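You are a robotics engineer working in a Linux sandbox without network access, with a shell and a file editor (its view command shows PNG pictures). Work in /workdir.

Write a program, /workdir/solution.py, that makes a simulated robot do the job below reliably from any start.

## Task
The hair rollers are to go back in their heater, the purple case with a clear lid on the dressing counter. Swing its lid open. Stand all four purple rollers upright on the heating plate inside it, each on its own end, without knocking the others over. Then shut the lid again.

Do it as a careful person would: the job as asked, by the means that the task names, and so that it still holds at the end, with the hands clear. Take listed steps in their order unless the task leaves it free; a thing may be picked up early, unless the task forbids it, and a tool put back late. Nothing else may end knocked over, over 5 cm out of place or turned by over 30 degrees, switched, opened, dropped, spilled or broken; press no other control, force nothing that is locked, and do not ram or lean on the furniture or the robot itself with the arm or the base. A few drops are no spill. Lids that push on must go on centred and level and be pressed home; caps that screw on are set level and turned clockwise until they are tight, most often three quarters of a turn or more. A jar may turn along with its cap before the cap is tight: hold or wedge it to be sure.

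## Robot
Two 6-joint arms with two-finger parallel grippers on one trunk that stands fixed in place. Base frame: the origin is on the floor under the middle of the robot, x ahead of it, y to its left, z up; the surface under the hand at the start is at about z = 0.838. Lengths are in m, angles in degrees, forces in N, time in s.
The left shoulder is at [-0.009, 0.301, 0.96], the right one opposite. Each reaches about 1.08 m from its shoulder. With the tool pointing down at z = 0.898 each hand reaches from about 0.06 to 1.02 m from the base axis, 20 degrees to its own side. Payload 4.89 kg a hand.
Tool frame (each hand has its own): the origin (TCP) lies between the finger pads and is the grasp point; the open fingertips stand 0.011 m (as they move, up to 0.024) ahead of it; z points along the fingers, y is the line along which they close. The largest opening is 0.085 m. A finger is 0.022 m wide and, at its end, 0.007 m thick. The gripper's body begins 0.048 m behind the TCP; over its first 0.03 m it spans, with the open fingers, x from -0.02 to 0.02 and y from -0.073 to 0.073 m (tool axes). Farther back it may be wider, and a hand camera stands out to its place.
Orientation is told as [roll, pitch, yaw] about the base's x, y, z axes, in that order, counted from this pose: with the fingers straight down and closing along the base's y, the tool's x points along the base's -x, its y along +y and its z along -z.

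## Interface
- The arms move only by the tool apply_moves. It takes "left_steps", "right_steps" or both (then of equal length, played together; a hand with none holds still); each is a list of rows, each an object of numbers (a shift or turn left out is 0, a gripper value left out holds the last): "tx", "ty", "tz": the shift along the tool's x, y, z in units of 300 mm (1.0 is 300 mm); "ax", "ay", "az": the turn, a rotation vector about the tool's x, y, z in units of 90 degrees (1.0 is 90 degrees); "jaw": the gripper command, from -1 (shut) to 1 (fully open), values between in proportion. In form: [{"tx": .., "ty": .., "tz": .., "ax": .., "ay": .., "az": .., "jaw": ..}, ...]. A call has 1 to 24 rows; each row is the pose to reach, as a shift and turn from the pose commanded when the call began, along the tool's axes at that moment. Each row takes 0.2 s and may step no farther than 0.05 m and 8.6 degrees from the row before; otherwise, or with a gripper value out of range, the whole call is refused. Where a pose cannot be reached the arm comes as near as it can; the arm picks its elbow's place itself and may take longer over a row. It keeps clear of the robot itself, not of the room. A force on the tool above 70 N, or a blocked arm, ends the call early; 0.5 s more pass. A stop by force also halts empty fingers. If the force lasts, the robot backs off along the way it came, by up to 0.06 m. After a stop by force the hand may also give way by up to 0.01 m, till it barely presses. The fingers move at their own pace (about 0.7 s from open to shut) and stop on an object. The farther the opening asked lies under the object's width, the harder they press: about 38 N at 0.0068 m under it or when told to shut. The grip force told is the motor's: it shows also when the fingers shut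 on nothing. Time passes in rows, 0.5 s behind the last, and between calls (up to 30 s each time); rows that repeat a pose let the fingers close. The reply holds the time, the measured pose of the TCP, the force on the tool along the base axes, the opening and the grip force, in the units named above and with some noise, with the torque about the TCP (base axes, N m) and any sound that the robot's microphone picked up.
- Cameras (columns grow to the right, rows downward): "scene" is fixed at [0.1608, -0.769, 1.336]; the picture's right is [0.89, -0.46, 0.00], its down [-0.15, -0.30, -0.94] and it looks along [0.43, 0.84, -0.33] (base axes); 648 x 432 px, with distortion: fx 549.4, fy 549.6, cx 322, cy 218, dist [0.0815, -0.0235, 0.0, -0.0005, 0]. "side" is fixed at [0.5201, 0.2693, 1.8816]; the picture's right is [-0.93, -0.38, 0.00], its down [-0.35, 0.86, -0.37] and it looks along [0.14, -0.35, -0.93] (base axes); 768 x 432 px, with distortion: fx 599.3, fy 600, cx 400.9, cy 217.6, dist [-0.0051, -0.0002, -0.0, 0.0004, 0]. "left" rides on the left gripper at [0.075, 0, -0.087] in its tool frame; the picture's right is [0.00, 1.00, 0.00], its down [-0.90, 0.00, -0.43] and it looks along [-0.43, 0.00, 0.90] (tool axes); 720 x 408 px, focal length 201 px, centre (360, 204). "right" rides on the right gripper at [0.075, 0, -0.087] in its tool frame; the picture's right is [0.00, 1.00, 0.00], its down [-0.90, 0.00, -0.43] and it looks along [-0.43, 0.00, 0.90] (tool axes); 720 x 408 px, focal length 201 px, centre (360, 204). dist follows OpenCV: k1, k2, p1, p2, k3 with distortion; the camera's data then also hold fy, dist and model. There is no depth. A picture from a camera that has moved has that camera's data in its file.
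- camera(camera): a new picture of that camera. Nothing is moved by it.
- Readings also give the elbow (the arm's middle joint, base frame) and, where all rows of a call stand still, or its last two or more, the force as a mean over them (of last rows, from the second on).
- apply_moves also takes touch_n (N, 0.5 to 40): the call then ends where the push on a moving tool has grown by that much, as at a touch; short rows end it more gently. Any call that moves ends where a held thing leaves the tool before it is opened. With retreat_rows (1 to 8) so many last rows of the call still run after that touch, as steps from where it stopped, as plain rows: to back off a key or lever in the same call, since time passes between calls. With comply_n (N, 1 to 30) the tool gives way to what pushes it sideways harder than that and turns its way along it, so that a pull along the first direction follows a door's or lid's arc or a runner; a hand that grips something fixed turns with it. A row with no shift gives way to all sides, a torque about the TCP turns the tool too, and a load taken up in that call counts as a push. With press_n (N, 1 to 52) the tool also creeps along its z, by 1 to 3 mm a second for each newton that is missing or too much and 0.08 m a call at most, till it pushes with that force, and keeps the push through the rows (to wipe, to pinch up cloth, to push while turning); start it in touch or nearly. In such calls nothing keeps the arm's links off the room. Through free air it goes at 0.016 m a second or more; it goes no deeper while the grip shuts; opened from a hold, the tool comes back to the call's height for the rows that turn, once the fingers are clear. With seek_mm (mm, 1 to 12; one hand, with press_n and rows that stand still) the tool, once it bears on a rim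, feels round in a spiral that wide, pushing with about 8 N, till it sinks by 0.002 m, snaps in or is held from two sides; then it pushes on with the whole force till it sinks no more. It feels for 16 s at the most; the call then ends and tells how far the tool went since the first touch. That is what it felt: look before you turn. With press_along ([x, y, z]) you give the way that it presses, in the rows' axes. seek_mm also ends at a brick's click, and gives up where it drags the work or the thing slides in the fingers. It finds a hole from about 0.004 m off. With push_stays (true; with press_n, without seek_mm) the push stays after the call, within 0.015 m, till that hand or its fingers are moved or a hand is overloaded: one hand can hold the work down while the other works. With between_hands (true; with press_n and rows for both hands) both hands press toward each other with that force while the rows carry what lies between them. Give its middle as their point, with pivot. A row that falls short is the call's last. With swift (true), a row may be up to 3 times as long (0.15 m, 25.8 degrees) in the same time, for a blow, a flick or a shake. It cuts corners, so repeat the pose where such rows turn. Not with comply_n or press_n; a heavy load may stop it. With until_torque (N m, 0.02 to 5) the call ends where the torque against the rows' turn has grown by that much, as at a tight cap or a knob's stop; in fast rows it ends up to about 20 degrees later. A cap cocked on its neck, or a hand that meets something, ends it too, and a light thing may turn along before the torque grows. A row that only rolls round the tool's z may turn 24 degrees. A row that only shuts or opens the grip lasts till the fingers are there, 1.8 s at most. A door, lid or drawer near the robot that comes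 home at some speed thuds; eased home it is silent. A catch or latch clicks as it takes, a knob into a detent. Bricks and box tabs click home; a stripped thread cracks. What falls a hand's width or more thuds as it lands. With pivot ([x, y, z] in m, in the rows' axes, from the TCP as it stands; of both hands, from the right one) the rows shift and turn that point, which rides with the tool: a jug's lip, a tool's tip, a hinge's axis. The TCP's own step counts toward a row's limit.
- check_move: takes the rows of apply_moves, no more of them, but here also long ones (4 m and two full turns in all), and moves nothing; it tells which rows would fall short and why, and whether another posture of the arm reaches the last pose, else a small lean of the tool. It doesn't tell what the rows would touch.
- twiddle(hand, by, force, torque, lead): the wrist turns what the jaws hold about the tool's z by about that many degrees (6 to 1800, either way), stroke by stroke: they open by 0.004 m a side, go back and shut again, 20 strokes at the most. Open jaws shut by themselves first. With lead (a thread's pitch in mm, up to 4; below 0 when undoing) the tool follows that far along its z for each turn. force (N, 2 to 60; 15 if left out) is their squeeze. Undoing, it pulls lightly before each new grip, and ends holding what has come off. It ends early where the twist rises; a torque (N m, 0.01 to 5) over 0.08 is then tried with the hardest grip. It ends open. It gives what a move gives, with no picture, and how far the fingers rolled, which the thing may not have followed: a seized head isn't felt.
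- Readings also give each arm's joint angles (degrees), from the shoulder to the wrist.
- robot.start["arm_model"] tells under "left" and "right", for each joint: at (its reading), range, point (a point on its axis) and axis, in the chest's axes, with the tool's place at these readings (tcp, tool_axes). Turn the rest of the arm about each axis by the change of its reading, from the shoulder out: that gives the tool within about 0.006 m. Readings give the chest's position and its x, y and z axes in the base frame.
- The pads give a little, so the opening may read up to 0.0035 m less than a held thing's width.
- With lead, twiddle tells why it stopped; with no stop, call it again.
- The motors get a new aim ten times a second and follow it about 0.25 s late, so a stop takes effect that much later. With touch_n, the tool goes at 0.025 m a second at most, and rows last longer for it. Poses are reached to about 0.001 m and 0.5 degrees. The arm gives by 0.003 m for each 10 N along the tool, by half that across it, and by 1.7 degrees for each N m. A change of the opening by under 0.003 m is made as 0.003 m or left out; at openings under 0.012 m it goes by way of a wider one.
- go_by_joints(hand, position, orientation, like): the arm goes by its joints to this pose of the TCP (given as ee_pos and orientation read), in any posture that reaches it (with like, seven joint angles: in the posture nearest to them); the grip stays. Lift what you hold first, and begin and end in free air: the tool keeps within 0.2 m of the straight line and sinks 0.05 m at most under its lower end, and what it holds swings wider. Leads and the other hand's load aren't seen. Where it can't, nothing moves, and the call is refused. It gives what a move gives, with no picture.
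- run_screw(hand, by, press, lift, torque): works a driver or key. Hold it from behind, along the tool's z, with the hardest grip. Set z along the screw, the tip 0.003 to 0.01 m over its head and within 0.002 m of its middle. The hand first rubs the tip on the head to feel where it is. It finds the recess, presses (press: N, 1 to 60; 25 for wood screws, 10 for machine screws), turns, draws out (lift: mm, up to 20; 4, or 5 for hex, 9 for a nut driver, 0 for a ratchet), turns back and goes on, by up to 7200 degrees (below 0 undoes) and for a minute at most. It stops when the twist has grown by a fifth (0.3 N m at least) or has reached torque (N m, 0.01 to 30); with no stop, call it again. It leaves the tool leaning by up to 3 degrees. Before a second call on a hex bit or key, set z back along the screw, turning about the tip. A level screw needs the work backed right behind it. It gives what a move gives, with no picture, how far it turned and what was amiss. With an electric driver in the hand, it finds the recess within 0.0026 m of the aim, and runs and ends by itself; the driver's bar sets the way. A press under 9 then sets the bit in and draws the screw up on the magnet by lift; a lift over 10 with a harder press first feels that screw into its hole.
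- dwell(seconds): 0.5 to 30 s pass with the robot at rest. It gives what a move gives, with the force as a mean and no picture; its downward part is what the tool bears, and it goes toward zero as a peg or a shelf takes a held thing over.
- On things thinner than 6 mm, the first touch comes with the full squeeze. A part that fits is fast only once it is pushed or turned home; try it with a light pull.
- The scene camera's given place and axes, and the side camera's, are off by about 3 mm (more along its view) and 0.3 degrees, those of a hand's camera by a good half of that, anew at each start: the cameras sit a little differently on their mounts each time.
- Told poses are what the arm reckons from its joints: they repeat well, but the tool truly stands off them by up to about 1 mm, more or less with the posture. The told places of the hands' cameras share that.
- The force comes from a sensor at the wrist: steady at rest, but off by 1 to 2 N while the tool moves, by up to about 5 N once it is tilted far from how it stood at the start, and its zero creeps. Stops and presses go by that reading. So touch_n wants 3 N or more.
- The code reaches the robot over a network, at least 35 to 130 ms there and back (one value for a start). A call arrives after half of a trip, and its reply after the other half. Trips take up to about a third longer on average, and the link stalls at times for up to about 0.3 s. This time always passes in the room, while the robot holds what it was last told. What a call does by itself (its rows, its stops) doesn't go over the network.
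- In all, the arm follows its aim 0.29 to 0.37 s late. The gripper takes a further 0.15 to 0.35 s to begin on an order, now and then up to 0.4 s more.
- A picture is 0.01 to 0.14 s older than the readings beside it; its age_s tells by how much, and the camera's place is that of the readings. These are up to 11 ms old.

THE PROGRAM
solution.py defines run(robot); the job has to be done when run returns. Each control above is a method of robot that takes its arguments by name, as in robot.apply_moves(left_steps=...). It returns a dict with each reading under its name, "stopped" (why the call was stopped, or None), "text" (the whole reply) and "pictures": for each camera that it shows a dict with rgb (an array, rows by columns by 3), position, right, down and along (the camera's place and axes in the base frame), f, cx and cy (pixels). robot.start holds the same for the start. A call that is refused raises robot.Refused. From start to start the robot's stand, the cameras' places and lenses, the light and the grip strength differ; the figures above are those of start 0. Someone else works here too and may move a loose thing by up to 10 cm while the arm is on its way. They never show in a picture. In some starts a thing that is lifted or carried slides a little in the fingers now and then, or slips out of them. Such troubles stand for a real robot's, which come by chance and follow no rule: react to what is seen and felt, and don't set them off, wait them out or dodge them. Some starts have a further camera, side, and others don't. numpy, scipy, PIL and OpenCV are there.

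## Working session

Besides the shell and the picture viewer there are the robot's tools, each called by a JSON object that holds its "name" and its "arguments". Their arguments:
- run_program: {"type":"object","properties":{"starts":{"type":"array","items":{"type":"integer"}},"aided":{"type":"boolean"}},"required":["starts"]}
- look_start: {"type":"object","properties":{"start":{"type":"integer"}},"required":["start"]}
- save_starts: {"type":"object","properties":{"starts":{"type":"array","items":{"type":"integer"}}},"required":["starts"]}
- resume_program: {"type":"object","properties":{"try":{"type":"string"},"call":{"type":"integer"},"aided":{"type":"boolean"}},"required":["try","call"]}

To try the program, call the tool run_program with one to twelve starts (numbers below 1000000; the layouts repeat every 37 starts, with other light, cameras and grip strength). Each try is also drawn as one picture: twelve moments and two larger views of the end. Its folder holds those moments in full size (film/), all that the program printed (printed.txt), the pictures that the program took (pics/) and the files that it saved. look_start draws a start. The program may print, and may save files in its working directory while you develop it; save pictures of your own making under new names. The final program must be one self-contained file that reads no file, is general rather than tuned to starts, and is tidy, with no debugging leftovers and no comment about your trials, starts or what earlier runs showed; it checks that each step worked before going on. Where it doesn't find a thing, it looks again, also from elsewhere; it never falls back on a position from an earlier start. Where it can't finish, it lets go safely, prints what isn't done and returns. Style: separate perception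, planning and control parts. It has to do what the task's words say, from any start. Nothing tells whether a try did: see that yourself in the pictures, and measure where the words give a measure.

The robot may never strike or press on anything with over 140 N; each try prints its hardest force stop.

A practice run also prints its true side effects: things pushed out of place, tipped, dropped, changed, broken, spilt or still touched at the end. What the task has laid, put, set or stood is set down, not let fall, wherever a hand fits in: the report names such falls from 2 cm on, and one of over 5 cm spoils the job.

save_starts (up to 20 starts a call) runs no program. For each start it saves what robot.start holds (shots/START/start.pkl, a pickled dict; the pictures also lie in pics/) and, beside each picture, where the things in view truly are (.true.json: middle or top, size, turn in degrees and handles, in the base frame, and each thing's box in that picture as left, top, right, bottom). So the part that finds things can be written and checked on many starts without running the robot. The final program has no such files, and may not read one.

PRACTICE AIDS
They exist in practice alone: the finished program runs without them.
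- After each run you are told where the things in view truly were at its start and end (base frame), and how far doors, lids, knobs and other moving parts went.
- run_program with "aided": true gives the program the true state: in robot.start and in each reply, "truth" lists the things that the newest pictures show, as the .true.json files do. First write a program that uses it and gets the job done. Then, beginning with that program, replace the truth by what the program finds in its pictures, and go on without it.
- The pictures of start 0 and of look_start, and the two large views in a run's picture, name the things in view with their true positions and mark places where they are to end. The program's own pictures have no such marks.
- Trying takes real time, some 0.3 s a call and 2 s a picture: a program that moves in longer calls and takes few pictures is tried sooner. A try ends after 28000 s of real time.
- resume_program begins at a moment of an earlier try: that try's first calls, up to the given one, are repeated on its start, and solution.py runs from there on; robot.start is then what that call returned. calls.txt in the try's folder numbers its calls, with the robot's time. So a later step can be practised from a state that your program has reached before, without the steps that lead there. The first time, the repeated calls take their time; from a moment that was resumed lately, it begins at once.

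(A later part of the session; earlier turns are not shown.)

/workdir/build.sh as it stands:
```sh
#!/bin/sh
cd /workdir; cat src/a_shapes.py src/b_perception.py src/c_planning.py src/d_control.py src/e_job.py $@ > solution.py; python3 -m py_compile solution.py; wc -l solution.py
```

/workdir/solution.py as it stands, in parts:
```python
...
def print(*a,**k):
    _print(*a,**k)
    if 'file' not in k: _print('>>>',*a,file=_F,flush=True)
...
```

```bash
cd /workdir && ./build.sh && awk 'length>120{print FILENAME": "FNR": "length}' solution.py; python3 - <<'EOF'
import ast,re
src=open('/workdir/solution.py').read();t=ast.parse(src)
names=set()
for n in ast.walk(t):
    if isinstance(n,(ast.FunctionDef,ast.ClassDef)): names.add(n.name)
    elif isinstance(n,ast.Name) and isinstance(n.ctx,ast.Store): names.add(n.id)
    elif isinstance(n,ast.Attribute) and isinstance(n.ctx,ast.Store): names.add(n.attr)
    elif isinstance(n,ast.arg): names.add(n.arg)
print('used once:',[n for n in names if len(re.findall(r'\b'+n+r'\b',src))<2])
print([l for l in src.split('\n') if re.search(r'\b(open\(|import os|pickle|truth|TODO|debug|trial|tried|earlier)\b',l)])
EOF
sed -n '/^# Control/,$p' solution.py | sed -n '1,75p;120,200p'
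```

```text
1200 solution.py
used once: []
[]
# Control: moving a hand and taking its pictures
# ======================================================================================================================

class Trouble(Exception):
    """A step did not work out; the job looks again and goes on from what it sees."""


def line(start, goal, step, step_angle=7.0):
    rotation = start.turn_to(goal)
    count = int(max(gap(start.position, goal.position) / step, np.linalg.norm(rotation) / step_angle)) + 1
    return [Pose(start.position + share * (goal.position - start.position),
                 start.axes @ Rotation.from_rotvec(share * rotation, degrees=True).as_matrix())
            for share in np.arange(1, count + 1) / count]


class Hand:
    """One arm with its gripper and camera. Both hands share the dict of the latest readings."""

    MOST_ROWS = 24
    MOST_TOUCHES = 8
    TOUCH_STOP = "as much as was asked"

    def __init__(self, robot, name, readings):
        self.robot, self.name, self.readings = robot, name, readings
        self.mount = CameraMount()

    @property
    def pose(self):
        return Pose(np.array(self.readings[self.name + "_ee_pos"]),
                    turn("xyz", self.readings[self.name + "_orientation"]) @ FINGERS_DOWN)

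    @property
    def opening(self):
        return self.readings[self.name + "_opening"]

    def holds(self, width):
        return abs(self.opening - width) < 0.004 and self.readings[self.name + "_finger_force"] > 5

    def view_in(self, reply):
        view = View(reply["pictures"][self.name], self.pose, self.opening)
        self.mount.correct(view)
        return view

    def look(self):
        return self.view_in(self.robot.camera(camera=self.name))

    def rows_to(self, poses):
        here = self.pose
        steps = [[*here.to_local(pose.position) / 0.3, *here.turn_to(pose) / 90] for pose in poses]
        return [dict(zip(("tx", "ty", "tz", "ax", "ay", "az"), map(float, step))) for step in steps]

    def can_reach(self, pose):
        rows = self.rows_to([pose.at_least(CARRY_HEIGHT), pose])
        return "fall short" not in self.robot.check_move(**{self.name + "_steps": rows})["text"]

    def send(self, rows, opening=None, **options):
        """Plays the rows and tells whether a touch ended them; any other stop is trouble."""
        if opening is not None:
            rows = [{**rows[0], "jaw": float(2 * opening / FULL_OPENING - 1)}, *rows[1:]]
        try:
            self.readings.update(self.robot.apply_moves(**{self.name + "_steps": rows}, **options))
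        except self.robot.Refused as refusal:
            raise Trouble(f"a move was refused ({refusal})") from refusal
        stopped = self.readings["stopped"]
        if stopped and self.TOUCH_STOP not in stopped:
            raise Trouble(stopped)
        return bool(stopped)

    def follow(self, poses, opening=None, **options):
        """Goes through the poses and tells whether a touch ended the move."""
        for first in range(0, len(poses), self.MOST_ROWS):
            if self.send(self.rows_to(poses[first:first + self.MOST_ROWS]), opening, **options):
                return True
        if gap(self.pose.position, poses[-1].position) > 0.008 or np.linalg.norm(self.pose.turn_to(poses[-1])) > 5:
            raise Trouble(f"the {self.name} hand fell short of its goal")

# ======================================================================================================================
# The job: each round looks at the case, and does the next thing that is still undone
# ======================================================================================================================

class Job:
    MOST_ROUNDS = 45
    MOST_TROUBLES_IN_A_ROW = 7

    def __init__(self, robot):
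        readings = dict(robot.start)
        self.start = robot.start
        self.hands = {name: Hand(robot, name, readings) for name in ("left", "right")}
        self.hand = None
        self.case = None
        self.lid_known = False
        self.inside, self.outside = [], []
        self.load = None
        self.free_spots = []  # places on the counter from which standing rollers were lifted
        self.failures = []  # poses that the hand could not get to or grip at
        self.troubles = 0

    @property
    def standing(self):
        return sum(roller.upright for roller in self.inside)

    @property
    def lid_open(self):
        return self.lid_known and self.case.lid > OPEN_ANGLE - 10

    @property
    def lid_shut(self):
        return self.lid_known and self.case.lid < 1

    def undone(self):
        missing = []
        if self.standing < ROLLER_COUNT:
            missing.append(f"{ROLLER_COUNT - self.standing} of the rollers not seen standing on the plate")
        if not self.lid_shut:
            missing.append("lid not seen shut")
        return missing

    def run(self):
        for _ in range(self.MOST_ROUNDS):
            self.troubles = 0 if self.attempt(self.play_round) else self.troubles + 1
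            if not self.undone() or self.troubles == self.MOST_TROUBLES_IN_A_ROW:
                break
        self.withdraw()
        print("Not done: " + "; ".join(self.undone()) if self.undone() else "The rollers stand in the shut case.")

    def attempt(self, step):
        """Tells whether the step went through."""
        try:
            step()
        except Trouble as trouble:
            print("Trouble:", trouble)
            if self.load and not self.hand.holds(self.load.width):
                self.load = None
            return False
        return True

    def play_round(self):
        self.survey_case()
        if self.load:
            self.put_down()
        elif self.standing >= ROLLER_COUNT:
            if not self.lid_shut:
                self.shut_lid()
        elif not self.lid_open:
            self.swing_lid(OPEN_ANGLE)
        else:
            self.move_a_roller()

    def withdraw(self):
        """Sets whatever is still held down on the counter, and takes the hand out of the way."""
        for _ in range(3):
            if self.load:
                self.load = self.load._replace(for_case=False)
                self.attempt(self.put_down)
        self.attempt(self.park)
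```

```bash
cd /workdir && ls -la && cp solution.py /tmp/solution_before.py && ./build.sh && cmp solution.py /tmp/solution_before.py && echo same && wc -l solution.py && grep -n -i -E "truth|open\(|imwrite|pickle|trial|debug" solution.py | head
```

```text
total 300
drwxr-xr-x 12 agent agent  4096 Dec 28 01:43 .
drwxr-xr-x 22 root  root   4096 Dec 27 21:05 ..
drwxr-xr-x  2 agent agent  4096 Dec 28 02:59 __pycache__
-rwxr-xr-x  1 agent agent   182 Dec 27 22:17 build.sh
-rw-r--r--  1 agent agent   699 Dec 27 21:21 crop.py
-rw-r--r--  1 agent agent   369 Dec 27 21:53 data.py
drwxr-xr-x  2 agent agent  4096 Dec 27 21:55 dev
-rwxr-xr-x  1 agent agent   129 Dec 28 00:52 fin.sh
-rw-r--r--  1 agent agent  2342 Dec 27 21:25 geo.py
-rw-r--r--  1 agent agent   457 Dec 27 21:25 m.py
-rw-r--r--  1 agent agent   623 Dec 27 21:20 mont.py
drwxr-xr-x  2 agent agent  4096 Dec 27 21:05 pics
-rw-r--r--  1 agent agent  1568 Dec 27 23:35 pl.py
-rw-r--r--  1 agent agent  1544 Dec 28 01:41 reach.py
drwxr-xr-x 91 agent agent  4096 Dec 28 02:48 runs
drwxr-xr-x 39 agent agent  4096 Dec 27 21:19 shots
-rw-r--r--  1 agent agent   321 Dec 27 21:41 showlog.py
-rw-r--r--  1 agent agent 57052 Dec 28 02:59 solution.py
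drwxr-xr-x  2 agent agent  4096 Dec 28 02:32 src
drwxr-xr-x  2 agent agent  4096 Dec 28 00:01 src_v1
drwxr-xr-x  2 agent agent  4096 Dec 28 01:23 src_v2a
drwxr-xr-x  3 agent agent  4096 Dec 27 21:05 start0
-rw-r--r--  1 agent agent   928 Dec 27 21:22 t1.py
-rw-r--r--  1 agent agent   809 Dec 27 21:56 t10.py
-rw-r--r--  1 agent agent  1897 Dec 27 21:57 t11.py
-rw-r--r--  1 agent agent  1213 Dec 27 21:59 t12.py
-rw-r--r--  1 agent agent   700 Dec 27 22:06 t13.py
-rw-r--r--  1 agent agent  2140 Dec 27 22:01 t14.py
-rw-r--r--  1 agent agent  1029 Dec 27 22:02 t15.py
-rw-r--r--  1 agent agent  1056 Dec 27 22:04 t16.py
-rw-r--r--  1 agent agent   972 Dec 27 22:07 t17.py
-rw-r--r--  1 agent agent   790 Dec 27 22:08 t18.py
-rw-r--r--  1 agent agent   417 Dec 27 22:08 t19.py
-rw-r--r--  1 agent agent   740 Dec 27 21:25 t2.py
-rw-r--r--  1 agent agent   738 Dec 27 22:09 t20.py
-rw-r--r--  1 agent agent   428 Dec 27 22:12 t21.py
-rw-r--r--  1 agent agent   754 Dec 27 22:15 t22.py
-rw-r--r--  1 agent agent  2170 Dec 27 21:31 t3.py
-rw-r--r--  1 agent agent  2395 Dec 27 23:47 t30.py
-rw-r--r--  1 agent agent  1040 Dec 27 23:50 t31.py
-rw-r--r--  1 agent agent   851 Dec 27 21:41 t4.py
-rw-r--r--  1 agent agent 13834 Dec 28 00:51 t40.out
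-rw-r--r--  1 agent agent  1678 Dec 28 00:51 t40.py
-rw-r--r--  1 agent agent   923 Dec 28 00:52 t41.py
-rw-r--r--  1 agent agent   286 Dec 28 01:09 t42.py
-rw-r--r--  1 agent agent  1518 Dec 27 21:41 t5.py
-rw-r--r--  1 agent agent  2406 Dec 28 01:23 t50.py
-rw-r--r--  1 agent agent   746 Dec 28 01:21 t51.py
-rw-r--r--  1 agent agent  1502 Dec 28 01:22 t52.py
-rw-r--r--  1 agent agent   670 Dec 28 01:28 t53.py
-rw-r--r--  1 agent agent  2998 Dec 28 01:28 t54.py
-rw-r--r--  1 agent agent  1304 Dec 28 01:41 t55.py
-rw-r--r--  1 agent agent   881 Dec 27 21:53 t6.py
-rw-r--r--  1 agent agent  1173 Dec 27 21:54 t7.py
-rw-r--r--  1 agent agent  2010 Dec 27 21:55 t8.py
-rw-r--r--  1 agent agent   933 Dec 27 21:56 t9.py
-rw-r--r--  1 agent agent   805 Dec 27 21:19 tools_list.py
-rwxr-xr-x  1 agent agent   307 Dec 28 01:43 tr.sh
drwxr-xr-x  2 agent agent  4096 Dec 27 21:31 v
1200 solution.py
same
1200 solution.py
928:    def lid_open(self):
```

```bash
cd /workdir && sed -n 1,420p solution.py
```

```text
"""Puts the four hair rollers back into their heater: opens the lid, stands them on the plate, shuts the lid.

Lengths are in metres and angles in degrees, in the robot's base frame unless a name says otherwise.
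The file has five parts: shapes, perception, planning, control and the job that ties them together.
"""
import itertools
from collections import namedtuple

import cv2
import numpy as np
from scipy import ndimage
from scipy.spatial.transform import Rotation

# ======================================================================================================================
# Shapes: the things and the hand
# ======================================================================================================================

COUNTER_Z = 0.838
ROLLER_COUNT = 4
UP = np.array([0.0, 0.0, 1.0])
FINGERS_DOWN = np.diag([-1.0, 1.0, -1.0])
FULL_OPENING = 0.085
READY_OPENING = 0.06


def turn(axes, degrees):
    return Rotation.from_euler(axes, degrees, degrees=True).as_matrix()


def unit(vector):
    return vector / np.linalg.norm(vector)


def gap(point, other):
    return np.linalg.norm(point - other)


def without(things, one):
    return [thing for thing in things if thing is not one]


def box(xs, ys, zs):
    return np.array(list(itertools.product(xs, ys, zs)), float)


def rounded_rectangle(half_x, half_y, radius, z):
    angles = np.radians(np.concatenate([start + np.linspace(0, 90, 7) for start in (0, 90, 180, 270)]))
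    centres = np.repeat([(1, 1), (-1, 1), (-1, -1), (1, -1)], 7, axis=0) * [half_x - radius, half_y - radius]
    return np.c_[centres + radius * np.c_[np.cos(angles), np.sin(angles)], np.full(len(angles), z)]


def slab_distance(*excesses):
    """Signed distance to a solid, from how far points lie beyond each of its mutually square bounds."""
    excesses = np.array(excesses)
    return np.linalg.norm(np.maximum(excesses, 0), axis=0) + np.minimum(excesses.max(0), 0)


class Pose(namedtuple("Pose", "position axes")):
    """A frame: its origin and, as columns, its axes."""

    def to_world(self, points):
        return np.asarray(points) @ self.axes.T + self.position

    def to_local(self, points):
        return (np.asarray(points) - self.position) @ self.axes

    def shifted(self, shift):
        return Pose(self.position + shift, self.axes)

    def at_least(self, height):
        """Raised, if need be, to that height over the counter."""
        return self.shifted(max(COUNTER_Z + height - self.position[2], 0) * UP)

    def turn_to(self, other):
        """The rotation vector, in this frame's axes, that leads to the other frame's orientation."""
        return Rotation.from_matrix(self.axes.T @ other.axes).as_rotvec(degrees=True)


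class Roller(namedtuple("Roller", "centre axis")):
    RADIUS, LENGTH = 0.015, 0.064

    @classmethod
    def standing(cls, foot):
        return cls(foot + cls.LENGTH / 2 * UP, UP)

    @classmethod
    def lying(cls, foot, heading):
        return cls(foot + cls.RADIUS * UP, unit(heading * [1, 1, 0]))

    @property
    def tilt(self):
        return np.degrees(np.arccos(min(abs(self.axis[2]), 1.0)))

    @property
    def upright(self):
        return self.tilt < 0.1

    @property
    def frame(self):
        across = unit(np.cross(self.axis, [1.0, 0.0, 0.0] if self.upright else UP))
        return Pose(self.centre, np.c_[across, np.cross(self.axis, across), self.axis])

    def relative_to(self, frame):
        return Roller(frame.to_local(self.centre), self.axis @ frame.axes)

    def riding_on(self, frame):
        return Roller(frame.to_world(self.centre), frame.axes @ self.axis)

    def rings(self, radius, heights, count=20):
        angles, heights = (grid.ravel() for grid in np.meshgrid(np.arange(count) * 2 * np.pi / count, heights))
        return self.frame.to_world(np.c_[radius * np.cos(angles), radius * np.sin(angles), heights])

    def hull(self, radius=RADIUS):
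        return self.rings(radius, (-self.LENGTH / 2, self.LENGTH / 2))

    def distance(self, points):
        x, y, z = self.frame.to_local(points).T
        return slab_distance(np.hypot(x, y) - self.RADIUS, np.abs(z) - self.LENGTH / 2)


class Case(namedtuple("Case", "x y yaw lid")):
    """The heater and the angle of its lid. Its frame stands on the counter under its middle, x toward the hinge."""

    # Outlines from above: half depth, half width, corner radius.
    BODY, TOP, WELL = (0.069, 0.124, 0.03), (0.0665, 0.1235, 0.03), (0.0617, 0.108, 0.03)
    PLATE_Z, RIM_Z, LID_HEIGHT = 0.035, 0.076, 0.05
    HINGE = np.array([0.072, 0.0, RIM_Z])
    TAB_REACH, TAB_WIDTH = (0.142, 0.157), 0.04
    SHELF_X, SHELF_Z = 0.055, 0.38

    @property
    def frame(self):
        return Pose(np.array([self.x, self.y, COUNTER_Z]), turn("z", self.yaw))

    @property
    def lid_frame(self):
        return Pose(self.frame.to_world(self.HINGE), self.frame.axes @ turn("y", self.lid))

    def rim(self, outline, z=RIM_Z):
        return self.frame.to_world(rounded_rectangle(*outline, z))

    def body_hull(self, bottom=0.0):
        return np.vstack([self.rim(self.TOP), self.rim(self.BODY, self.RIM_Z - 0.006), self.rim(self.BODY, bottom)])

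    def lid_hull(self):
        shell = np.vstack([rounded_rectangle(*self.BODY, z) for z in (0.0, self.LID_HEIGHT)])
        return self.lid_frame.to_world(shell - [self.HINGE[0], 0, 0])

    def tab_hull(self):
        half = self.TAB_WIDTH / 2
        return self.lid_frame.to_world(box(np.negative(self.TAB_REACH), (-half, half), (0.002, 0.006)))

    def outside(self, outline, points):
        """How far the points lie outside that outline (negative inside)."""
        half_x, half_y, radius = outline
        x, y, _ = np.abs(self.frame.to_local(points)).T
        return slab_distance(x - half_x + radius, y - half_y + radius) - radius

    def distance(self, points):
        """From the points to the walls, the lid's shell, or the shelf over the back of the case."""
        x, _, z = self.frame.to_local(points).T
        within_walls = np.maximum(self.outside(self.BODY, points), -self.outside(self.WELL, points))
        as_if_shut = self.frame.to_world(self.lid_frame.to_local(points) + self.HINGE)
        rise, beside = as_if_shut[:, 2] - COUNTER_Z - self.RIM_Z, self.outside(self.BODY, as_if_shut)
        shell = np.minimum(slab_distance(np.abs(beside), np.abs(rise - self.LID_HEIGHT / 2) - self.LID_HEIGHT / 2),
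                           slab_distance(beside, np.abs(rise - self.LID_HEIGHT)))
        return np.min([slab_distance(within_walls, z - self.RIM_Z), shell - 0.005,
                       slab_distance(self.SHELF_X - x, self.SHELF_Z - z)], axis=0)

    def holds(self, roller):
        return self.outside(self.BODY, roller.centre) < 0

    def floor_under(self, points):
        """The points, moved down to the plate or the counter."""
        heights = COUNTER_Z + self.PLATE_Z * (self.outside(self.BODY, points) < 0)
        return points * [1, 1, 0] + np.multiply.outer(heights, UP)


def tip_reach(opening):
    """How far the fingertips stand ahead of the TCP; the fingers swing on parallel links."""
    link = 0.05715
    return 0.024 - link * (0.9957 - np.sqrt(1 - (opening / 2 / link - 0.0924) ** 2))


def finger_hulls(opening):
    """The parts of the gripper that its own camera sees, in the tool frame."""
    tip, half = tip_reach(opening), opening / 2
    pad = np.vstack([box((-0.011, 0.011), (half, half + 0.008), (tip, tip - 0.038)),
                     box((-0.011, 0.011), (half + 0.015,), (tip - 0.018, tip - 0.038))])
    links = np.vstack([box((-0.012, 0.015), (half + 0.002, half + 0.024), (tip - 0.037,)),
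                       box((-0.02, 0.02), (0.005 + 0.35 * half, 0.046 + 0.6 * half), (-0.062, -0.085))])
    palm = box((-0.03, 0.034), (-0.035, 0.035), (-0.062, -0.085))
    return [palm, pad, links, pad * [1, -1, 1], links * [1, -1, 1]]


def hand_points(opening):
    """Points all over the fingers, the gripper's body, its camera and the wrist, in the tool frame."""
    tip, half = tip_reach(opening), opening / 2
    finger = np.vstack([box(np.linspace(-0.011, 0.011, 4), (half, half + 0.007), np.linspace(tip, tip - 0.0375, 5)),
                        box((-0.007, 0.007), [half + 0.014], (tip - 0.015, tip - 0.026)),
                        box((-0.014, 0, 0.014), (half + 0.01, half + 0.024), (tip - 0.04, tip - 0.05)),
                        box((-0.02, 0, 0.02), np.linspace(0, 0.05 + 0.55 * half, 6), (-0.05, -0.075))])
    body = box(np.linspace(-0.05, 0.038, 6), np.linspace(-0.038, 0.038, 5), (-0.087, -0.12, -0.16))
    camera = box(np.linspace(0.05, 0.097, 4), np.linspace(-0.03, 0.03, 5), (-0.087, -0.117))
    wrist = [rounded_rectangle(0.055, 0.055, 0.055, z)[::3] for z in (-0.2, -0.25, -0.3)]
    return np.vstack([finger, finger * [1, -1, 1], body, camera, *wrist])


# ======================================================================================================================
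# Perception: the shapes are fitted to the purple parts of the hand cameras' pictures
# ======================================================================================================================

PURPLE = 0.09
CLEAR_TOP = 0.3
# Layers of a drawing. GLASS is a bit that is added to whatever shows through the lid.
FOOT, SKIRT, WALL, RIM, WELL, TAB, ROLLER, GLASS = range(1, 9)

Match = namedtuple("Match", "thing quality")


def purpleness(rgb):
    """About 0.2 on the rollers and the case and about 0 on grey, pink or blue things, whatever the light."""
    image = cv2.GaussianBlur(rgb.astype(np.float32), (0, 0), 0.8)
    sample = image[::4, ::4].reshape(-1, 3)
    lit = sample[(sample.mean(1) > 60) & (sample.max(1) < 245)]
    if len(lit) > 100:
        image *= np.median(lit.mean(1, keepdims=True) / np.maximum(lit, 1), axis=0)
    red, green, blue = cv2.split(image)
    off_hue = np.maximum(np.abs(red - blue + 5) - 15, 0)
    chroma = (red + blue) / 2 - green - 1.5 * off_hue
    return np.clip(chroma / (11 * np.sqrt((red + green + blue) / 3 + 8)), 0, 0.22)


def without_bores(purple):
    """Fills in the small dark holes that rollers show when they are seen end on."""
    mask = purple > PURPLE
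    holes, _ = ndimage.label(ndimage.binary_fill_holes(mask) & ~mask)
    small = np.bincount(holes.ravel()) < 400
    return np.where(small[holes], 2 * PURPLE, purple)


class View:
    """A hand camera's picture, with the pose and the opening of that hand."""

    def __init__(self, picture, tool, opening):
        self.tool, self.opening = tool, opening
        self.camera = Pose(np.array(picture["position"]),
                           np.array([picture[name] for name in ("right", "down", "along")]).T)
        self.focal, self.middle = picture["f"], np.array([picture["cx"], picture["cy"]]) - 0.5
        self.grey = cv2.GaussianBlur(picture["rgb"].astype(np.float32).mean(2), (0, 0), 0.8)
        self.purple = purpleness(picture["rgb"])
        self.clear = ~self.cover([tool.to_world(hull) for hull in finger_hulls(opening)], grow=4)

    def project(self, points):
        local = self.camera.to_local(points)
        return self.middle + self.focal * local[..., :2] / np.maximum(local[..., 2:], 0.005)

    def sample(self, image, points):
        pixels = self.project(points)
        return ndimage.map_coordinates(image, [pixels[..., 1], pixels[..., 0]], order=1)

    def outline(self, hull):
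        return cv2.convexHull(np.clip(self.project(hull), -4000, 4000).astype(np.float32))[:, 0]

    def cover(self, hulls, grow=0):
        mask = np.zeros(self.purple.shape, np.uint8)
        for hull in hulls:
            if self.camera.to_local(hull)[:, 2].max() > 0.005:
                cv2.fillConvexPoly(mask, np.round(self.outline(hull)).astype(np.int32), 1)
        return cv2.dilate(mask, cv2.getStructuringElement(cv2.MORPH_ELLIPSE, (2 * grow + 1,) * 2)) > 0

    def usable(self, case=None, rollers=()):
        """The pixels that neither the hand nor these purple things take up."""
        taken = self.cover([roller.hull() for roller in rollers], grow=2)
        if case:
            well = ndimage.binary_erosion(self.cover([case.rim(case.WELL)]), iterations=3, border_value=1)
            taken |= self.cover([case.body_hull()], grow=3) & ~well | self.cover([case.tab_hull()], grow=3)
        return self.clear & ~taken


class CameraMount:
    """Learns, from the outline of the finger pads, how far a hand camera sits off its told place."""

    OFFSETS = box(*[np.arange(-0.007, 0.0071, 0.001)] * 3)

    def __init__(self):
        self.contrast, self.pictures = np.zeros(len(self.OFFSETS)), 0

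    def correct(self, view):
        if abs(view.opening - READY_OPENING) < 0.002 and self.pictures < 8:
            self.learn(view)
        if self.pictures:
            weights = np.exp(3 * (self.contrast - self.contrast.max()) / self.pictures)
            view.camera = view.camera.shifted(view.tool.axes @ (weights @ self.OFFSETS) / weights.sum())

    def learn(self, view):
        tip, half = tip_reach(view.opening) - 0.0005, view.opening / 2
        edges = [(box(np.linspace(-0.009, 0.009, 12), [half], [tip]), (0, -1, 0)),
                 (box([-0.011], [half], tip - np.linspace(0.003, 0.033, 12)), (-1, -1, 0)),
                 (box([0.011], half + np.linspace(0.0003, 0.0025, 3), [tip]), (0, 0, 1))]

        def brightness(points):
            return view.sample(view.grey, view.tool.to_world(points - self.OFFSETS[:, None]))

        steps = np.hstack([brightness((points + np.multiply(outward, 0.0006)) * mirror)
                           - brightness((points - np.multiply(outward, 0.0006)) * mirror)
                           for points, outward in edges for mirror in ([1, 1, 1], [1, -1, 1])])
        contrast = (steps / np.sqrt(np.abs(steps) + 10)).mean(1)
        if contrast.max() > 3.5:
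            self.contrast += contrast
            self.pictures += 1


class Patch:
    """The part of a view around a thing, in which the thing is drawn and compared with the picture."""

    FINE, MARGIN = 3, 12

    def __init__(self, view, usable, layers):
        pixels = np.vstack([view.project(hull) for label, hull in layers if label != GLASS])
        self.view = view
        self.low, high = (np.clip(corner, 0, usable.shape[::-1]).astype(int)
                          for corner in (pixels.min(0) - self.MARGIN, pixels.max(0) + self.MARGIN))
        window = np.s_[self.low[1]:high[1], self.low[0]:high[0]]
        self.purple, self.weight = view.purple[window], usable[window].astype(np.float32)

    def labels(self, layers):
        canvas = np.zeros(np.multiply(self.purple.shape, self.FINE), np.uint8)
        for label, hull in layers:
            corners = np.round(((self.view.outline(hull) - self.low + 0.5) * self.FINE - 0.5) * 16).astype(np.int32)
            if label == GLASS:
                canvas |= cv2.fillConvexPoly(np.zeros_like(canvas), corners, GLASS, shift=4)
            else:
                cv2.fillConvexPoly(canvas, corners, label, shift=4)
        return canvas

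    def soften(self, image, blur):
        return cv2.GaussianBlur(image * self.weight, (0, 0), blur).ravel()

    def draw(self, labels, levels, blur):
        image = cv2.resize(levels[labels], self.purple.shape[::-1], interpolation=cv2.INTER_AREA)
        return self.soften(cv2.GaussianBlur(image, (0, 0), 1.0), blur)

    def compare(self, layers, blur, variants=()):
        """What the drawing leaves unexplained when each layer is given the purpleness that suits it best,
        and how the drawing changes within each pair of variants."""
        labels, seen = self.labels(layers), self.soften(self.purple, blur)
        present = np.flatnonzero(np.bincount(labels[::2, ::2].ravel()))
        areas = np.array([self.draw(labels, row, blur) for row in np.eye(16, dtype=np.float32)[present]])
        to_levels = np.linalg.solve(areas @ areas.T + 0.5 * np.eye(len(present)), areas).astype(np.float32)
        levels = np.zeros(16, np.float32)
        levels[present] = to_levels @ seen
        slopes = np.array([self.draw(self.labels(more), levels, blur) - self.draw(self.labels(less), levels, blur)
                           for more, less in variants]).reshape(len(variants), len(seen)) / 2
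        return seen - levels[present] @ areas, slopes - slopes @ to_levels.T @ areas


def fit_shape(sights, layers_of, guess, steps, blurs=(4, 3, 2, 1.5, 1, 1)):
    """Gauss-Newton fit of a drawn shape to sights, which are pairs of a view and its usable pixels.
    Gives the shape's parameters and the share of the pictures' contrast that it explains."""
    guess, steps = np.array(guess, float), np.array(steps, float)
    patches = [Patch(view, usable, layers_of(guess)) for view, usable in sights]
    patches = [patch for patch in patches if patch.weight.sum() > 100]
    values, stiffness = guess, 4e-4
    for blur in blurs:
        normal, pull = stiffness * np.eye(len(guess)), stiffness * (guess - values) / steps
        variants = [(layers_of(values + step), layers_of(values - step)) for step in np.diag(steps)]
        for patch in patches:
            rest, slopes = patch.compare(layers_of(values), blur, variants)
            trusted = slopes / (1 + (rest / 0.06) ** 2)
            normal, pull = normal + trusted @ slopes.T, pull + trusted @ rest
        values = values + steps * np.clip(np.linalg.solve(normal, pull), -8, 8)
    misfit = spread = 1e-6
    for patch in patches:
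        misfit += np.sum(patch.compare(layers_of(values), 1.0)[0] ** 2)
        spread += np.sum(patch.soften(patch.purple - np.average(patch.purple, weights=patch.weight), 1.0) ** 2)
    return values, 1 - misfit / spread


def case_layers(case):
    return [(FOOT, case.body_hull(0.003)), (SKIRT, case.body_hull(0.016)), (WALL, case.body_hull(0.035)),
            (RIM, case.rim(case.TOP)), (WELL, case.rim(case.WELL)), (GLASS, case.lid_hull()), (TAB, case.tab_hull())]


def roller_layers(roller, core):
    """The pins make the core look thinner or thicker with the background; the ends are a little wider."""
    end = roller.LENGTH / 2
    flanges = [roller.rings(max(core, 0.0143), (side * end, side * (end - 0.003))) for side in (1, -1)]
    return [(ROLLER, hull) for hull in (roller.hull(core), *flanges)]


def find_case(views, near, reach, rollers=()):
    """The case within reach of where it is thought to be, or None. The lid's angle is taken as given."""
    front = -Case.BODY[0]
    purple = np.vstack([box([front], np.linspace(-0.09, 0.09, 7), (0.025, 0.045, 0.065)),
                        rounded_rectangle(0.065, 0.116, 0.03, Case.RIM_Z)[::2],
                        box(np.linspace(-0.03, 0.03, 4), (-0.116, 0.116), [Case.RIM_Z])])
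    plain = np.vstack([box([front - 0.02], np.linspace(-0.09, 0.09, 7), [0.0]),
                       box(np.linspace(-0.06, 0.06, 5), (-0.15, 0.15), [Case.RIM_Z]),
                       box((-0.03, 0.0, 0.03), np.linspace(-0.08, 0.08, 4), [Case.RIM_Z])])
    sights = [(view, view.usable(rollers=rollers)) for view in views]
    votes = [(view, cv2.GaussianBlur((np.minimum(view.purple, 0.1) - 0.04) * usable, (0, 0), 2))
             for view, usable in sights]
    spread, yaws = np.arange(-reach, reach + 0.001, 0.01), near.yaw + np.arange(-30, 31, 7.5)
    places = box(near.x + spread, near.y + spread, [COUNTER_Z])

    def support(points):
        return sum(view.sample(vote, places[:, None] + points).mean(1) for view, vote in votes)

    scores = np.array([support(purple @ turn("z", yaw).T) - support(plain @ turn("z", yaw).T) / 2 for yaw in yaws])
    for _ in range(3):
        turned, place = np.unravel_index(scores.argmax(), scores.shape)
        if scores[turned, place] < 0.015:
            break
        guess = Case(*places[place, :2], yaws[turned], near.lid)
        contents = guess.rim((0.048, 0.095, 0.02))
        values, quality = fit_shape([(view, usable & ~view.cover([contents])) for view, usable in sights],
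                                    lambda v: case_layers(Case(*v, near.lid)), guess[:3], (0.001, 0.001, 0.5))
        if quality > 0.6:
            return Case(*values, near.lid)
```

```bash
cd /workdir && sed -n 420,830p solution.py
```

```text
            return Case(*values, near.lid)
        scores[:, np.linalg.norm(places - places[place], axis=1) < 0.06] = 0
    return None


def find_lid(views, case, lowest, highest, rollers=()):
    """The lid's angle, if its purple tab shows within that range of angles; else None."""
    reach = np.linspace(*case.TAB_REACH, 5)[1:-1]
    strips = [box(-reach, ys, [0.004]) for ys in (np.linspace(-0.016, 0.016, 5), (-0.03, -0.026), (0.026, 0.03))]
    sights = [(view, view.usable(rollers=rollers)) for view in views]
    images = [(view, view.purple * usable) for view, usable in sights]

    def contrast(angle):
        frame = case._replace(lid=angle).lid_frame
        return min(on_tab - max(beside) for on_tab, *beside in
                   ([view.sample(image, frame.to_world(strip)).mean() for strip in strips] for view, image in images))

    def case_of(values):
        x, y, _ = case.frame.to_world([0, values[1], 0])
        return Case(x, y, case.yaw, values[0])

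    best = max(np.arange(max(lowest, 0.0), highest), key=contrast)
    if contrast(best) < 0.03:
        return None
    tab = case_of([best, 0]).tab_hull()
    values, _ = fit_shape([(view, usable & view.cover([tab], grow=10)) for view, usable in sights],
                          lambda v: case_layers(case_of(v)), [best, 0], [0.5, 0.001], blurs=(2, 1.5, 1, 1))
    return max(values[0], 0.0)


def fit_roller(views, case, guess, others, free=False):
    """Refines where the roller is and which way it heads; if free, also its height and its tilt."""
    count = 6 if free else 3 if guess.upright else 4

    def roller_of(values):
        _, x, y, swing, z, dip = np.pad(values, (0, 6 - count))
        return Roller(guess.centre + [x, y, z], unit(guess.frame.axes @ [swing, dip, 1.0]))

    values, quality = fit_shape([(view, view.usable(case, others)) for view in views],
                                lambda v: roller_layers(roller_of(v), 0.014 + np.clip(v[0], -0.002, 0.002)),
                                np.zeros(count), [0.0004, 0.001, 0.001, 0.04, 0.001, 0.04][:count])
    return Match(roller_of(values), quality)


def top_contrast(views, feet):
    """How clearly a light ring shows around a dark bore where the tops of rollers on these feet would be."""
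    model, contrasts = Roller.standing(np.zeros(3)), []
    for view in views:
        ring, bore = (view.sample(view.grey, feet[:, None] + model.rings(radius, [Roller.LENGTH / 2], count=12))
                      for radius in (0.012, 0.004))
        contrasts.append((np.percentile(ring, 20, axis=1) - bore.mean(1)) / (ring.mean(1) + 1))
    return np.maximum(contrasts, 0).mean(0)


def unevenness(views, feet, model):
    """How much the brightness varies along the backs of rollers that would lie like the model on these feet."""
    back = model.frame.to_world(box((-0.008, 0, 0.008), [0], np.linspace(-0.024, 0.024, 13))) + 0.008 * UP
    lines = np.array([view.sample(view.grey, feet[:, None, None] + back.reshape(3, -1, 3)) for view in views])
    return (lines.std(3) / (lines.mean(3) + 5)).mean((0, 2))


def guess_roller(views, case, feet, others):
    """The roller, standing or lying at one of these places, for which the pictures speak most, or None."""
    votes = [(view, np.clip((without_bores(view.purple) - PURPLE) / 0.03, -2, 1) * view.usable(case, others))
             for view in views]

    def support(centres, points):
        return np.mean([view.sample(vote, centres[:, None] + points).mean(1) for view, vote in votes], axis=0)

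    origin, best = np.zeros(3), Match(None, 0.2)
    for model in [Roller.standing(origin)] + [Roller.lying(origin, turn("z", yaw)[:, 0]) for yaw in range(0, 180, 15)]:
        body = model.rings(0.011, np.linspace(-0.027, 0.027, 5), count=6)
        likely = feet[support(feet, model.centre[None]) >= 0]
        likely = likely[support(likely, body[::4]) > 0]
        scores = support(likely, body)
        if model.upright:
            contrast = top_contrast(views, likely)
            scores = (scores + 2 * contrast) * (contrast > CLEAR_TOP) * (scores > 0.2)
        else:
            scores -= 0.8 * unevenness(views, likely, model)
        if len(scores) and scores.max() > best.quality:
            best = Match(model._replace(centre=model.centre + likely[scores.argmax()]), scores.max())
    return best.thing


def settle_roller(views, case, guess, others):
    """The roller near the guess: standing or lying like it, unless it clearly leans or lies on something."""
    resting = fit_roller(views, case, guess, others)
    if guess.upright and top_contrast(views, case.floor_under(resting.thing.centre[None]))[0] > CLEAR_TOP:
        return resting
    free = fit_roller(views, case, resting.thing, others, free=True)
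    differs = abs(free.thing.tilt - guess.tilt) > 12 or abs(free.thing.centre[2] - guess.centre[2]) > 0.006
    return free if differs and 1 - free.quality < 0.6 * (1 - resting.quality) else resting


def find_rollers(views, case, middle, half_sizes, known=()):
    """The rollers, besides the known ones, whose middles lie in that rectangle."""
    places = box(*(at + np.arange(-half, half, 0.004) for at, half in zip(middle, half_sizes)), [0.0])
    places = places[(case.outside(case.BODY, places) > 0.01) | (case.outside(case.WELL, places) < -0.01)]
    candidates, found = [], []
    for _ in range(ROLLER_COUNT + 2):
        guess = guess_roller(views, case, case.floor_under(places), [*known, *candidates])
        if guess is None:
            break
        candidates.append(guess)
    for index, candidate in enumerate(candidates):
        match = settle_roller(views, case, candidate, [*known, *without(candidates, candidate)])
        candidates[index] = match.thing
        if match.quality > 0.7:
            found.append(match.thing)
    return found


def find_again(views, case, roller, others, least_quality=0.6):
    """The roller, placed more exactly, if it is still where it was; else None."""
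    match = fit_roller(views, case, roller, others)
    return match.thing if match.quality > least_quality and gap(match.thing.centre, roller.centre) < 0.006 else None


def find_held_roller(view, case, held, others):
    """The held roller in the tool frame: as it was, unless the picture clearly shows that it has slid or turned."""
    def roller_of(values):
        return Roller(held.centre + [values[0], 0, values[1]], turn("y", values[2]) @ held.axis)

    def fit(blurs):
        return fit_shape([(view, view.usable(case, others))],
                         lambda v: roller_layers(roller_of(v).riding_on(view.tool), 0.0131),
                         np.zeros(3), (0.001, 0.001, 1.5), blurs)

    (values, quality), (_, quality_as_it_was) = fit((4, 3, 2, 1.5, 1, 1, 1, 1)), fit(())
    return roller_of(values) if quality > 0.7 and 1 - quality < 0.3 * (1 - quality_as_it_was) else held


# ======================================================================================================================
# Planning: where the hand goes; nothing here touches the robot
# ======================================================================================================================

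OPEN_ANGLE = 100.0
CARRY_HEIGHT = 0.175
CARRY_PITCH = 20.0
RIGHTING_PITCH = 45.0
FINGER_ROOM = 0.014
CRADLE_OPENING = 0.014
SLOTS = ((0.024, -0.063), (0.024, 0.021), (-0.024, -0.021), (-0.024, 0.063))

Grasp = namedtuple("Grasp", "pose opening width")
Load = namedtuple("Load", "roller width for_case")


def tool_axes(pitch, yaw):
    """Fingers down and leaning by pitch toward the heading yaw; the camera is on the side they lean away from."""
    return turn("yz", [-pitch, yaw]) @ FINGERS_DOWN


def heading_of(roller):
    """The way that a lying roller points, away from the robot."""
    return (np.degrees(np.arctan2(roller.axis[1], roller.axis[0])) + 90) % 180 - 90


def beside_case(case, local, pitch):
    return Pose(case.frame.to_world(local), tool_axes(pitch, case.yaw))


def parking_pose(name):
    return Pose(np.array([0.42, 0.48 if name == "left" else -0.48, COUNTER_Z + 0.38]), tool_axes(0, 0))


def room_lookouts():
    """Poses from which the case is searched for."""
    return [Pose(np.array([0.55, y, COUNTER_Z + 0.33]), tool_axes(20, 0)) for y in (0.0, -0.25, 0.25)]


def case_viewpoints(case, attempt):
    """Two looks into the case from outside the lid's sweep, from other places at each further attempt."""
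    middle = (0.0, 0.03, -0.03)[attempt % 3]
    return [beside_case(case, (-0.065, middle + sideways, 0.225), 15) for sideways in (0.045, -0.045)]


def lid_viewpoints(case):
    """Two looks at the raised lid, in which the fingers do not hide its tab."""
    return [beside_case(case, (-0.1, sideways, 0.29), 55) for sideways in (-0.08, 0.08)]


def counter_areas(case):
    """The middles of the parts of the counter that are searched for rollers, the nearest in front of the case first."""
    offsets = [(-0.31, 0), (-0.17, 0), (-0.44, 0), (-0.17, -0.25), (-0.17, 0.25), (-0.38, -0.35), (-0.38, 0.35)]
    return [case.frame.position + [x, y, 0] for x, y in offsets]


def counter_viewpoints(case, middle, height):
    """Two looks down on that place, from no farther back than the front of the case."""
    x = min(middle[0] + 0.04, case.x - 0.12)
    return [Pose(np.array([x, middle[1] + sideways, COUNTER_Z + height]), tool_axes(0, 0))
            for sideways in (-0.06, 0.06)]


def tab_grip(case):
    """The pads pinch the tab's side edges. The hand hardly turns with the lid: the tab pivots between the pads."""
    share = case.lid / OPEN_ANGLE
    axes = tool_axes(45 - 9.5 * share, case.yaw)
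    pinch = case.lid_frame.to_world([-0.150 - 0.001 * share ** 2, 0, 0.004 + 0.0025 * share])
    return Pose(pinch - axes @ [-0.005, 0, 0.0218], axes)


def away_from_tab(case):
    """The shift that takes the open fingers from the tab out of the lid's way."""
    return case.frame.axes @ [-0.065, 0, np.interp(case.lid, (0, OPEN_ANGLE), (0.06, 0.02))]


def lid_swing(case, angle):
    steps = int(abs(angle - case.lid) / 4) + 1
    return [tab_grip(case._replace(lid=lid)) for lid in np.linspace(case.lid, angle, steps + 1)[1:]]


def clearance(pose, opening, things):
    """The least distance from the hand to these things, at that pose and on the way down to it."""
    rises = np.arange(0, max(COUNTER_Z + CARRY_HEIGHT - pose.position[2], 0) + 0.01, 0.015)
    points = (pose.to_world(hand_points(opening)) + np.multiply.outer(rises, UP)[:, None]).reshape(-1, 3)
    return min(thing.distance(points).min() for thing in things)


def setback(pose, failures):
    """How much it counts against a pose that the hand was stopped on its way to similar ones."""
    return sum(0.02 * np.exp(-(gap(pose.position, failed.position) / 0.03) ** 2
                             - (np.linalg.norm(pose.turn_to(failed)) / 40) ** 2) for failed in failures)


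def top_grasps(roller, case):
    """Ways to take a standing roller near its upper end, each with its merit."""
    point = roller.centre + 0.012 * np.sign(roller.axis[2]) * roller.axis
    for yaw, opening in itertools.product(range(-90, 91, 15), (READY_OPENING, 2 * Roller.RADIUS + FINGER_ROOM)):
        axes = tool_axes(CARRY_PITCH, case.yaw + yaw)
        yield 0.2 * opening - 2e-5 * abs(yaw), Grasp(Pose(point - 0.008 * axes[:, 2], axes), opening, 2 * Roller.RADIUS)


def low_grasp(point, pointing, closing, width, room):
    """Closes on that point of a lying roller's axis with the fingertips just clear of what the roller lies on.
    None where the pads would then hardly reach past the axis."""
    axes = np.c_[np.cross(closing, pointing), closing, pointing]
    sag = np.abs(axes[2, :2]) @ [0.011, (width + room) / 2 + 0.007]
    overlap = (Roller.RADIUS - 0.004 - sag) / -pointing[2]
    pose = Pose(point + (overlap - tip_reach(width)) * pointing, axes)
    return Grasp(pose, width + room, width) if overlap > 0.004 else None


def lying_grasps(roller, case):
    """Ways to take a lying roller from above, by its sides or by its ends, each with its merit."""
    forward = case.frame.axes[:, 0]
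    for lean, side in itertools.product((0, 10, 20), (1, -1)):
        pointing = tool_axes(lean, case.yaw)[:, 2]
        across = side * unit(np.cross(pointing, roller.axis))
        options = [(0.2 * room - 0.1 * abs(along),
                    low_grasp(roller.centre + along * roller.axis, pointing, across, 2 * Roller.RADIUS, room))
                   for along in (0, 0.011, -0.011, 0.022, -0.022) for room in (0.03, FINGER_ROOM, 0.008)]
        if roller.tilt > 80:
            square = unit(pointing - (pointing @ roller.axis) * roller.axis)
            options += [(-0.1 * abs(aside), low_grasp(roller.centre + aside * across, square, side * roller.axis,
                                                      Roller.LENGTH, FINGER_ROOM)) for aside in (0, 0.005, -0.005)]
        yield from ((merit, grasp) for merit, grasp in options if grasp and grasp.pose.axes[:, 0] @ forward < 0.35)


def righting_grasps(roller, case):
    """Takes a roller that lies toward the case aslant by its far end, so that a quarter turn of the hand stands it."""
    if abs(heading_of(roller) - case.yaw) < 30:
        axes = tool_axes(-RIGHTING_PITCH, heading_of(roller))
        point = roller.centre + 0.014 * np.sign(roller.axis[0]) * roller.axis
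        for room in (0.03, FINGER_ROOM):
            yield 0.03 + 0.2 * room, low_grasp(point, axes[:, 2], axes[:, 1], 2 * Roller.RADIUS, room)


def best_grasp(roller, case, others, free_spots, failures, in_reach):
    """The best way to take the roller that keeps the hand clear of the case and the other rollers, or None."""
    options = list(top_grasps(roller, case) if roller.tilt < 35 else lying_grasps(roller, case))
    if roller.tilt > 80 and any(gap(spot, roller.centre) < 0.06 for spot in free_spots):
        options += righting_grasps(roller, case)
    rated = [(merit, clearance(grasp.pose, grasp.opening, [case, *others]), grasp) for merit, grasp in options]
    rated = [(merit + min(room, 0.012) - setback(grasp.pose, failures), grasp)
             for merit, room, grasp in rated if room > 0.0005]
    return next((grasp for _, grasp in sorted(rated, key=lambda pair: -pair[0]) if in_reach(grasp.pose)), None)


def next_pick(case, inside, outside, free_spots, failures, in_reach):
    """The roller to take next and how, or None. Fallen ones leave the case first, if need be after their neighbours."""
    def grasp_for(roller, others):
        return best_grasp(roller, case, others, free_spots, failures, in_reach)

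    wanted = [roller for roller in inside if not roller.upright]
    if not wanted:
        wanted = sorted(outside, key=lambda roller: (not roller.upright, gap(roller.centre, case.frame.position)))
    elif grasp_for(wanted[0], []):
        wanted = sorted(inside, key=lambda roller: (roller.upright, gap(roller.centre, wanted[0].centre)))
    for roller in wanted:
        grasp = grasp_for(roller, without(inside + outside, roller))
        if grasp:
            return roller, grasp
    return None


def dragging_stroke(case, inside):
    """Where the fingertips cradle the back of a roller lying near a wall, and the shift that drags it off; or None."""
    for roller in inside:
        across = roller.frame.axes[:, 0]
        way = across @ (case.frame.position - roller.centre)
        if roller.tilt > 80 and abs(way) > 0.02:
            axes = tool_axes(CARRY_PITCH, heading_of(roller))
            back = roller.centre + np.sqrt(Roller.RADIUS ** 2 - (CRADLE_OPENING / 2) ** 2) * UP
            return Pose(back - axes @ [0.011, 0, tip_reach(CRADLE_OPENING)], axes), 0.025 * np.sign(way) * across
    return None


def as_gripped(roller, tool, width):
    """The roller in the tool frame, once the pads have centred and straightened it."""
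    centre, axis = roller.relative_to(tool)
    return Roller(centre * [1, 0, 1], unit(axis * ([0, 1, 0] if width == Roller.LENGTH else [1, 0, 1])))


def setting_pose(load, foot, yaw):
    """The hand's pose at which its roller stands on that place or, if the hand would lean too far, lies along yaw."""
    x, _, z = load.roller.axis
    lean = (np.degrees(np.arctan2(x, z)) + 90) % 180 - 90
    if load.width == Roller.LENGTH:
        axes, height = tool_axes(0, yaw + 90), Roller.RADIUS
    elif abs(lean) > RIGHTING_PITCH + 10:
        axes, height = tool_axes(lean - 90 * np.sign(lean), yaw), Roller.RADIUS
    else:
        axes, height = tool_axes(lean, yaw), Roller.LENGTH / 2
    return Pose(foot + height * UP - axes @ load.roller.centre, axes)


def room_to_set(load, pose, things):
    """The least distance from these things to the roller and to the hand that lets go of it at that pose."""
    body = load.roller.riding_on(pose).rings(Roller.RADIUS, np.linspace(-0.5, 0.5, 5) * Roller.LENGTH)
    return min(clearance(pose, load.width + FINGER_ROOM, things), *(thing.distance(body).min() for thing in things))


def pose_on_plate(case, load, rollers, failures):
    """Stands the roller on the next place of a zigzag, back row first, else wherever there is most room; or None."""
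    def pose_at(slot):
        return setting_pose(load, case.frame.to_world([*slot, case.PLATE_Z]), case.yaw)

    def room(pose):
        return room_to_set(load, pose, [case, *rollers]) - setback(pose, failures) / 2

    pose = next((pose for pose in map(pose_at, SLOTS) if room(pose) > 0.008), None)
    if pose is None:
        anywhere = itertools.product((0.032, 0.024, 0, -0.024, -0.032), np.arange(-0.07, 0.071, 0.01))
        pose = max(map(pose_at, anywhere), key=room)
    return pose if room(pose) > 0.002 else None


def pose_on_counter(case, load, rollers, free_spots, failures):
    """Sets the roller on the free spot with the most room around it and toward the case; or None."""
    def merit(pose):
        x, y, _ = case.frame.to_local(pose.position)
        nearest = min([0.1] + [gap(pose.position[:2], roller.centre[:2]) for roller in rollers])
        return nearest + min(-x, 0.3) - 0.2 * abs(y) - 5 * setback(pose, failures)

    poses = [setting_pose(load, spot, case.yaw) for spot in free_spots]
    return max((pose for pose in poses if room_to_set(load, pose, [case, *rollers]) > 0.004), key=merit, default=None)


# ======================================================================================================================
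# Control: moving a hand and taking its pictures
# ======================================================================================================================

class Trouble(Exception):
    """A step did not work out; the job looks again and goes on from what it sees."""


def line(start, goal, step, step_angle=7.0):
    rotation = start.turn_to(goal)
    count = int(max(gap(start.position, goal.position) / step, np.linalg.norm(rotation) / step_angle)) + 1
    return [Pose(start.position + share * (goal.position - start.position),
                 start.axes @ Rotation.from_rotvec(share * rotation, degrees=True).as_matrix())
            for share in np.arange(1, count + 1) / count]


class Hand:
    """One arm with its gripper and camera. Both hands share the dict of the latest readings."""

    MOST_ROWS = 24
    MOST_TOUCHES = 8
    TOUCH_STOP = "as much as was asked"

    def __init__(self, robot, name, readings):
        self.robot, self.name, self.readings = robot, name, readings
        self.mount = CameraMount()

    @property
    def pose(self):
        return Pose(np.array(self.readings[self.name + "_ee_pos"]),
                    turn("xyz", self.readings[self.name + "_orientation"]) @ FINGERS_DOWN)

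    @property
    def opening(self):
        return self.readings[self.name + "_opening"]

    def holds(self, width):
        return abs(self.opening - width) < 0.004 and self.readings[self.name + "_finger_force"] > 5

    def view_in(self, reply):
        view = View(reply["pictures"][self.name], self.pose, self.opening)
        self.mount.correct(view)
        return view

    def look(self):
        return self.view_in(self.robot.camera(camera=self.name))

    def rows_to(self, poses):
        here = self.pose
        steps = [[*here.to_local(pose.position) / 0.3, *here.turn_to(pose) / 90] for pose in poses]
```

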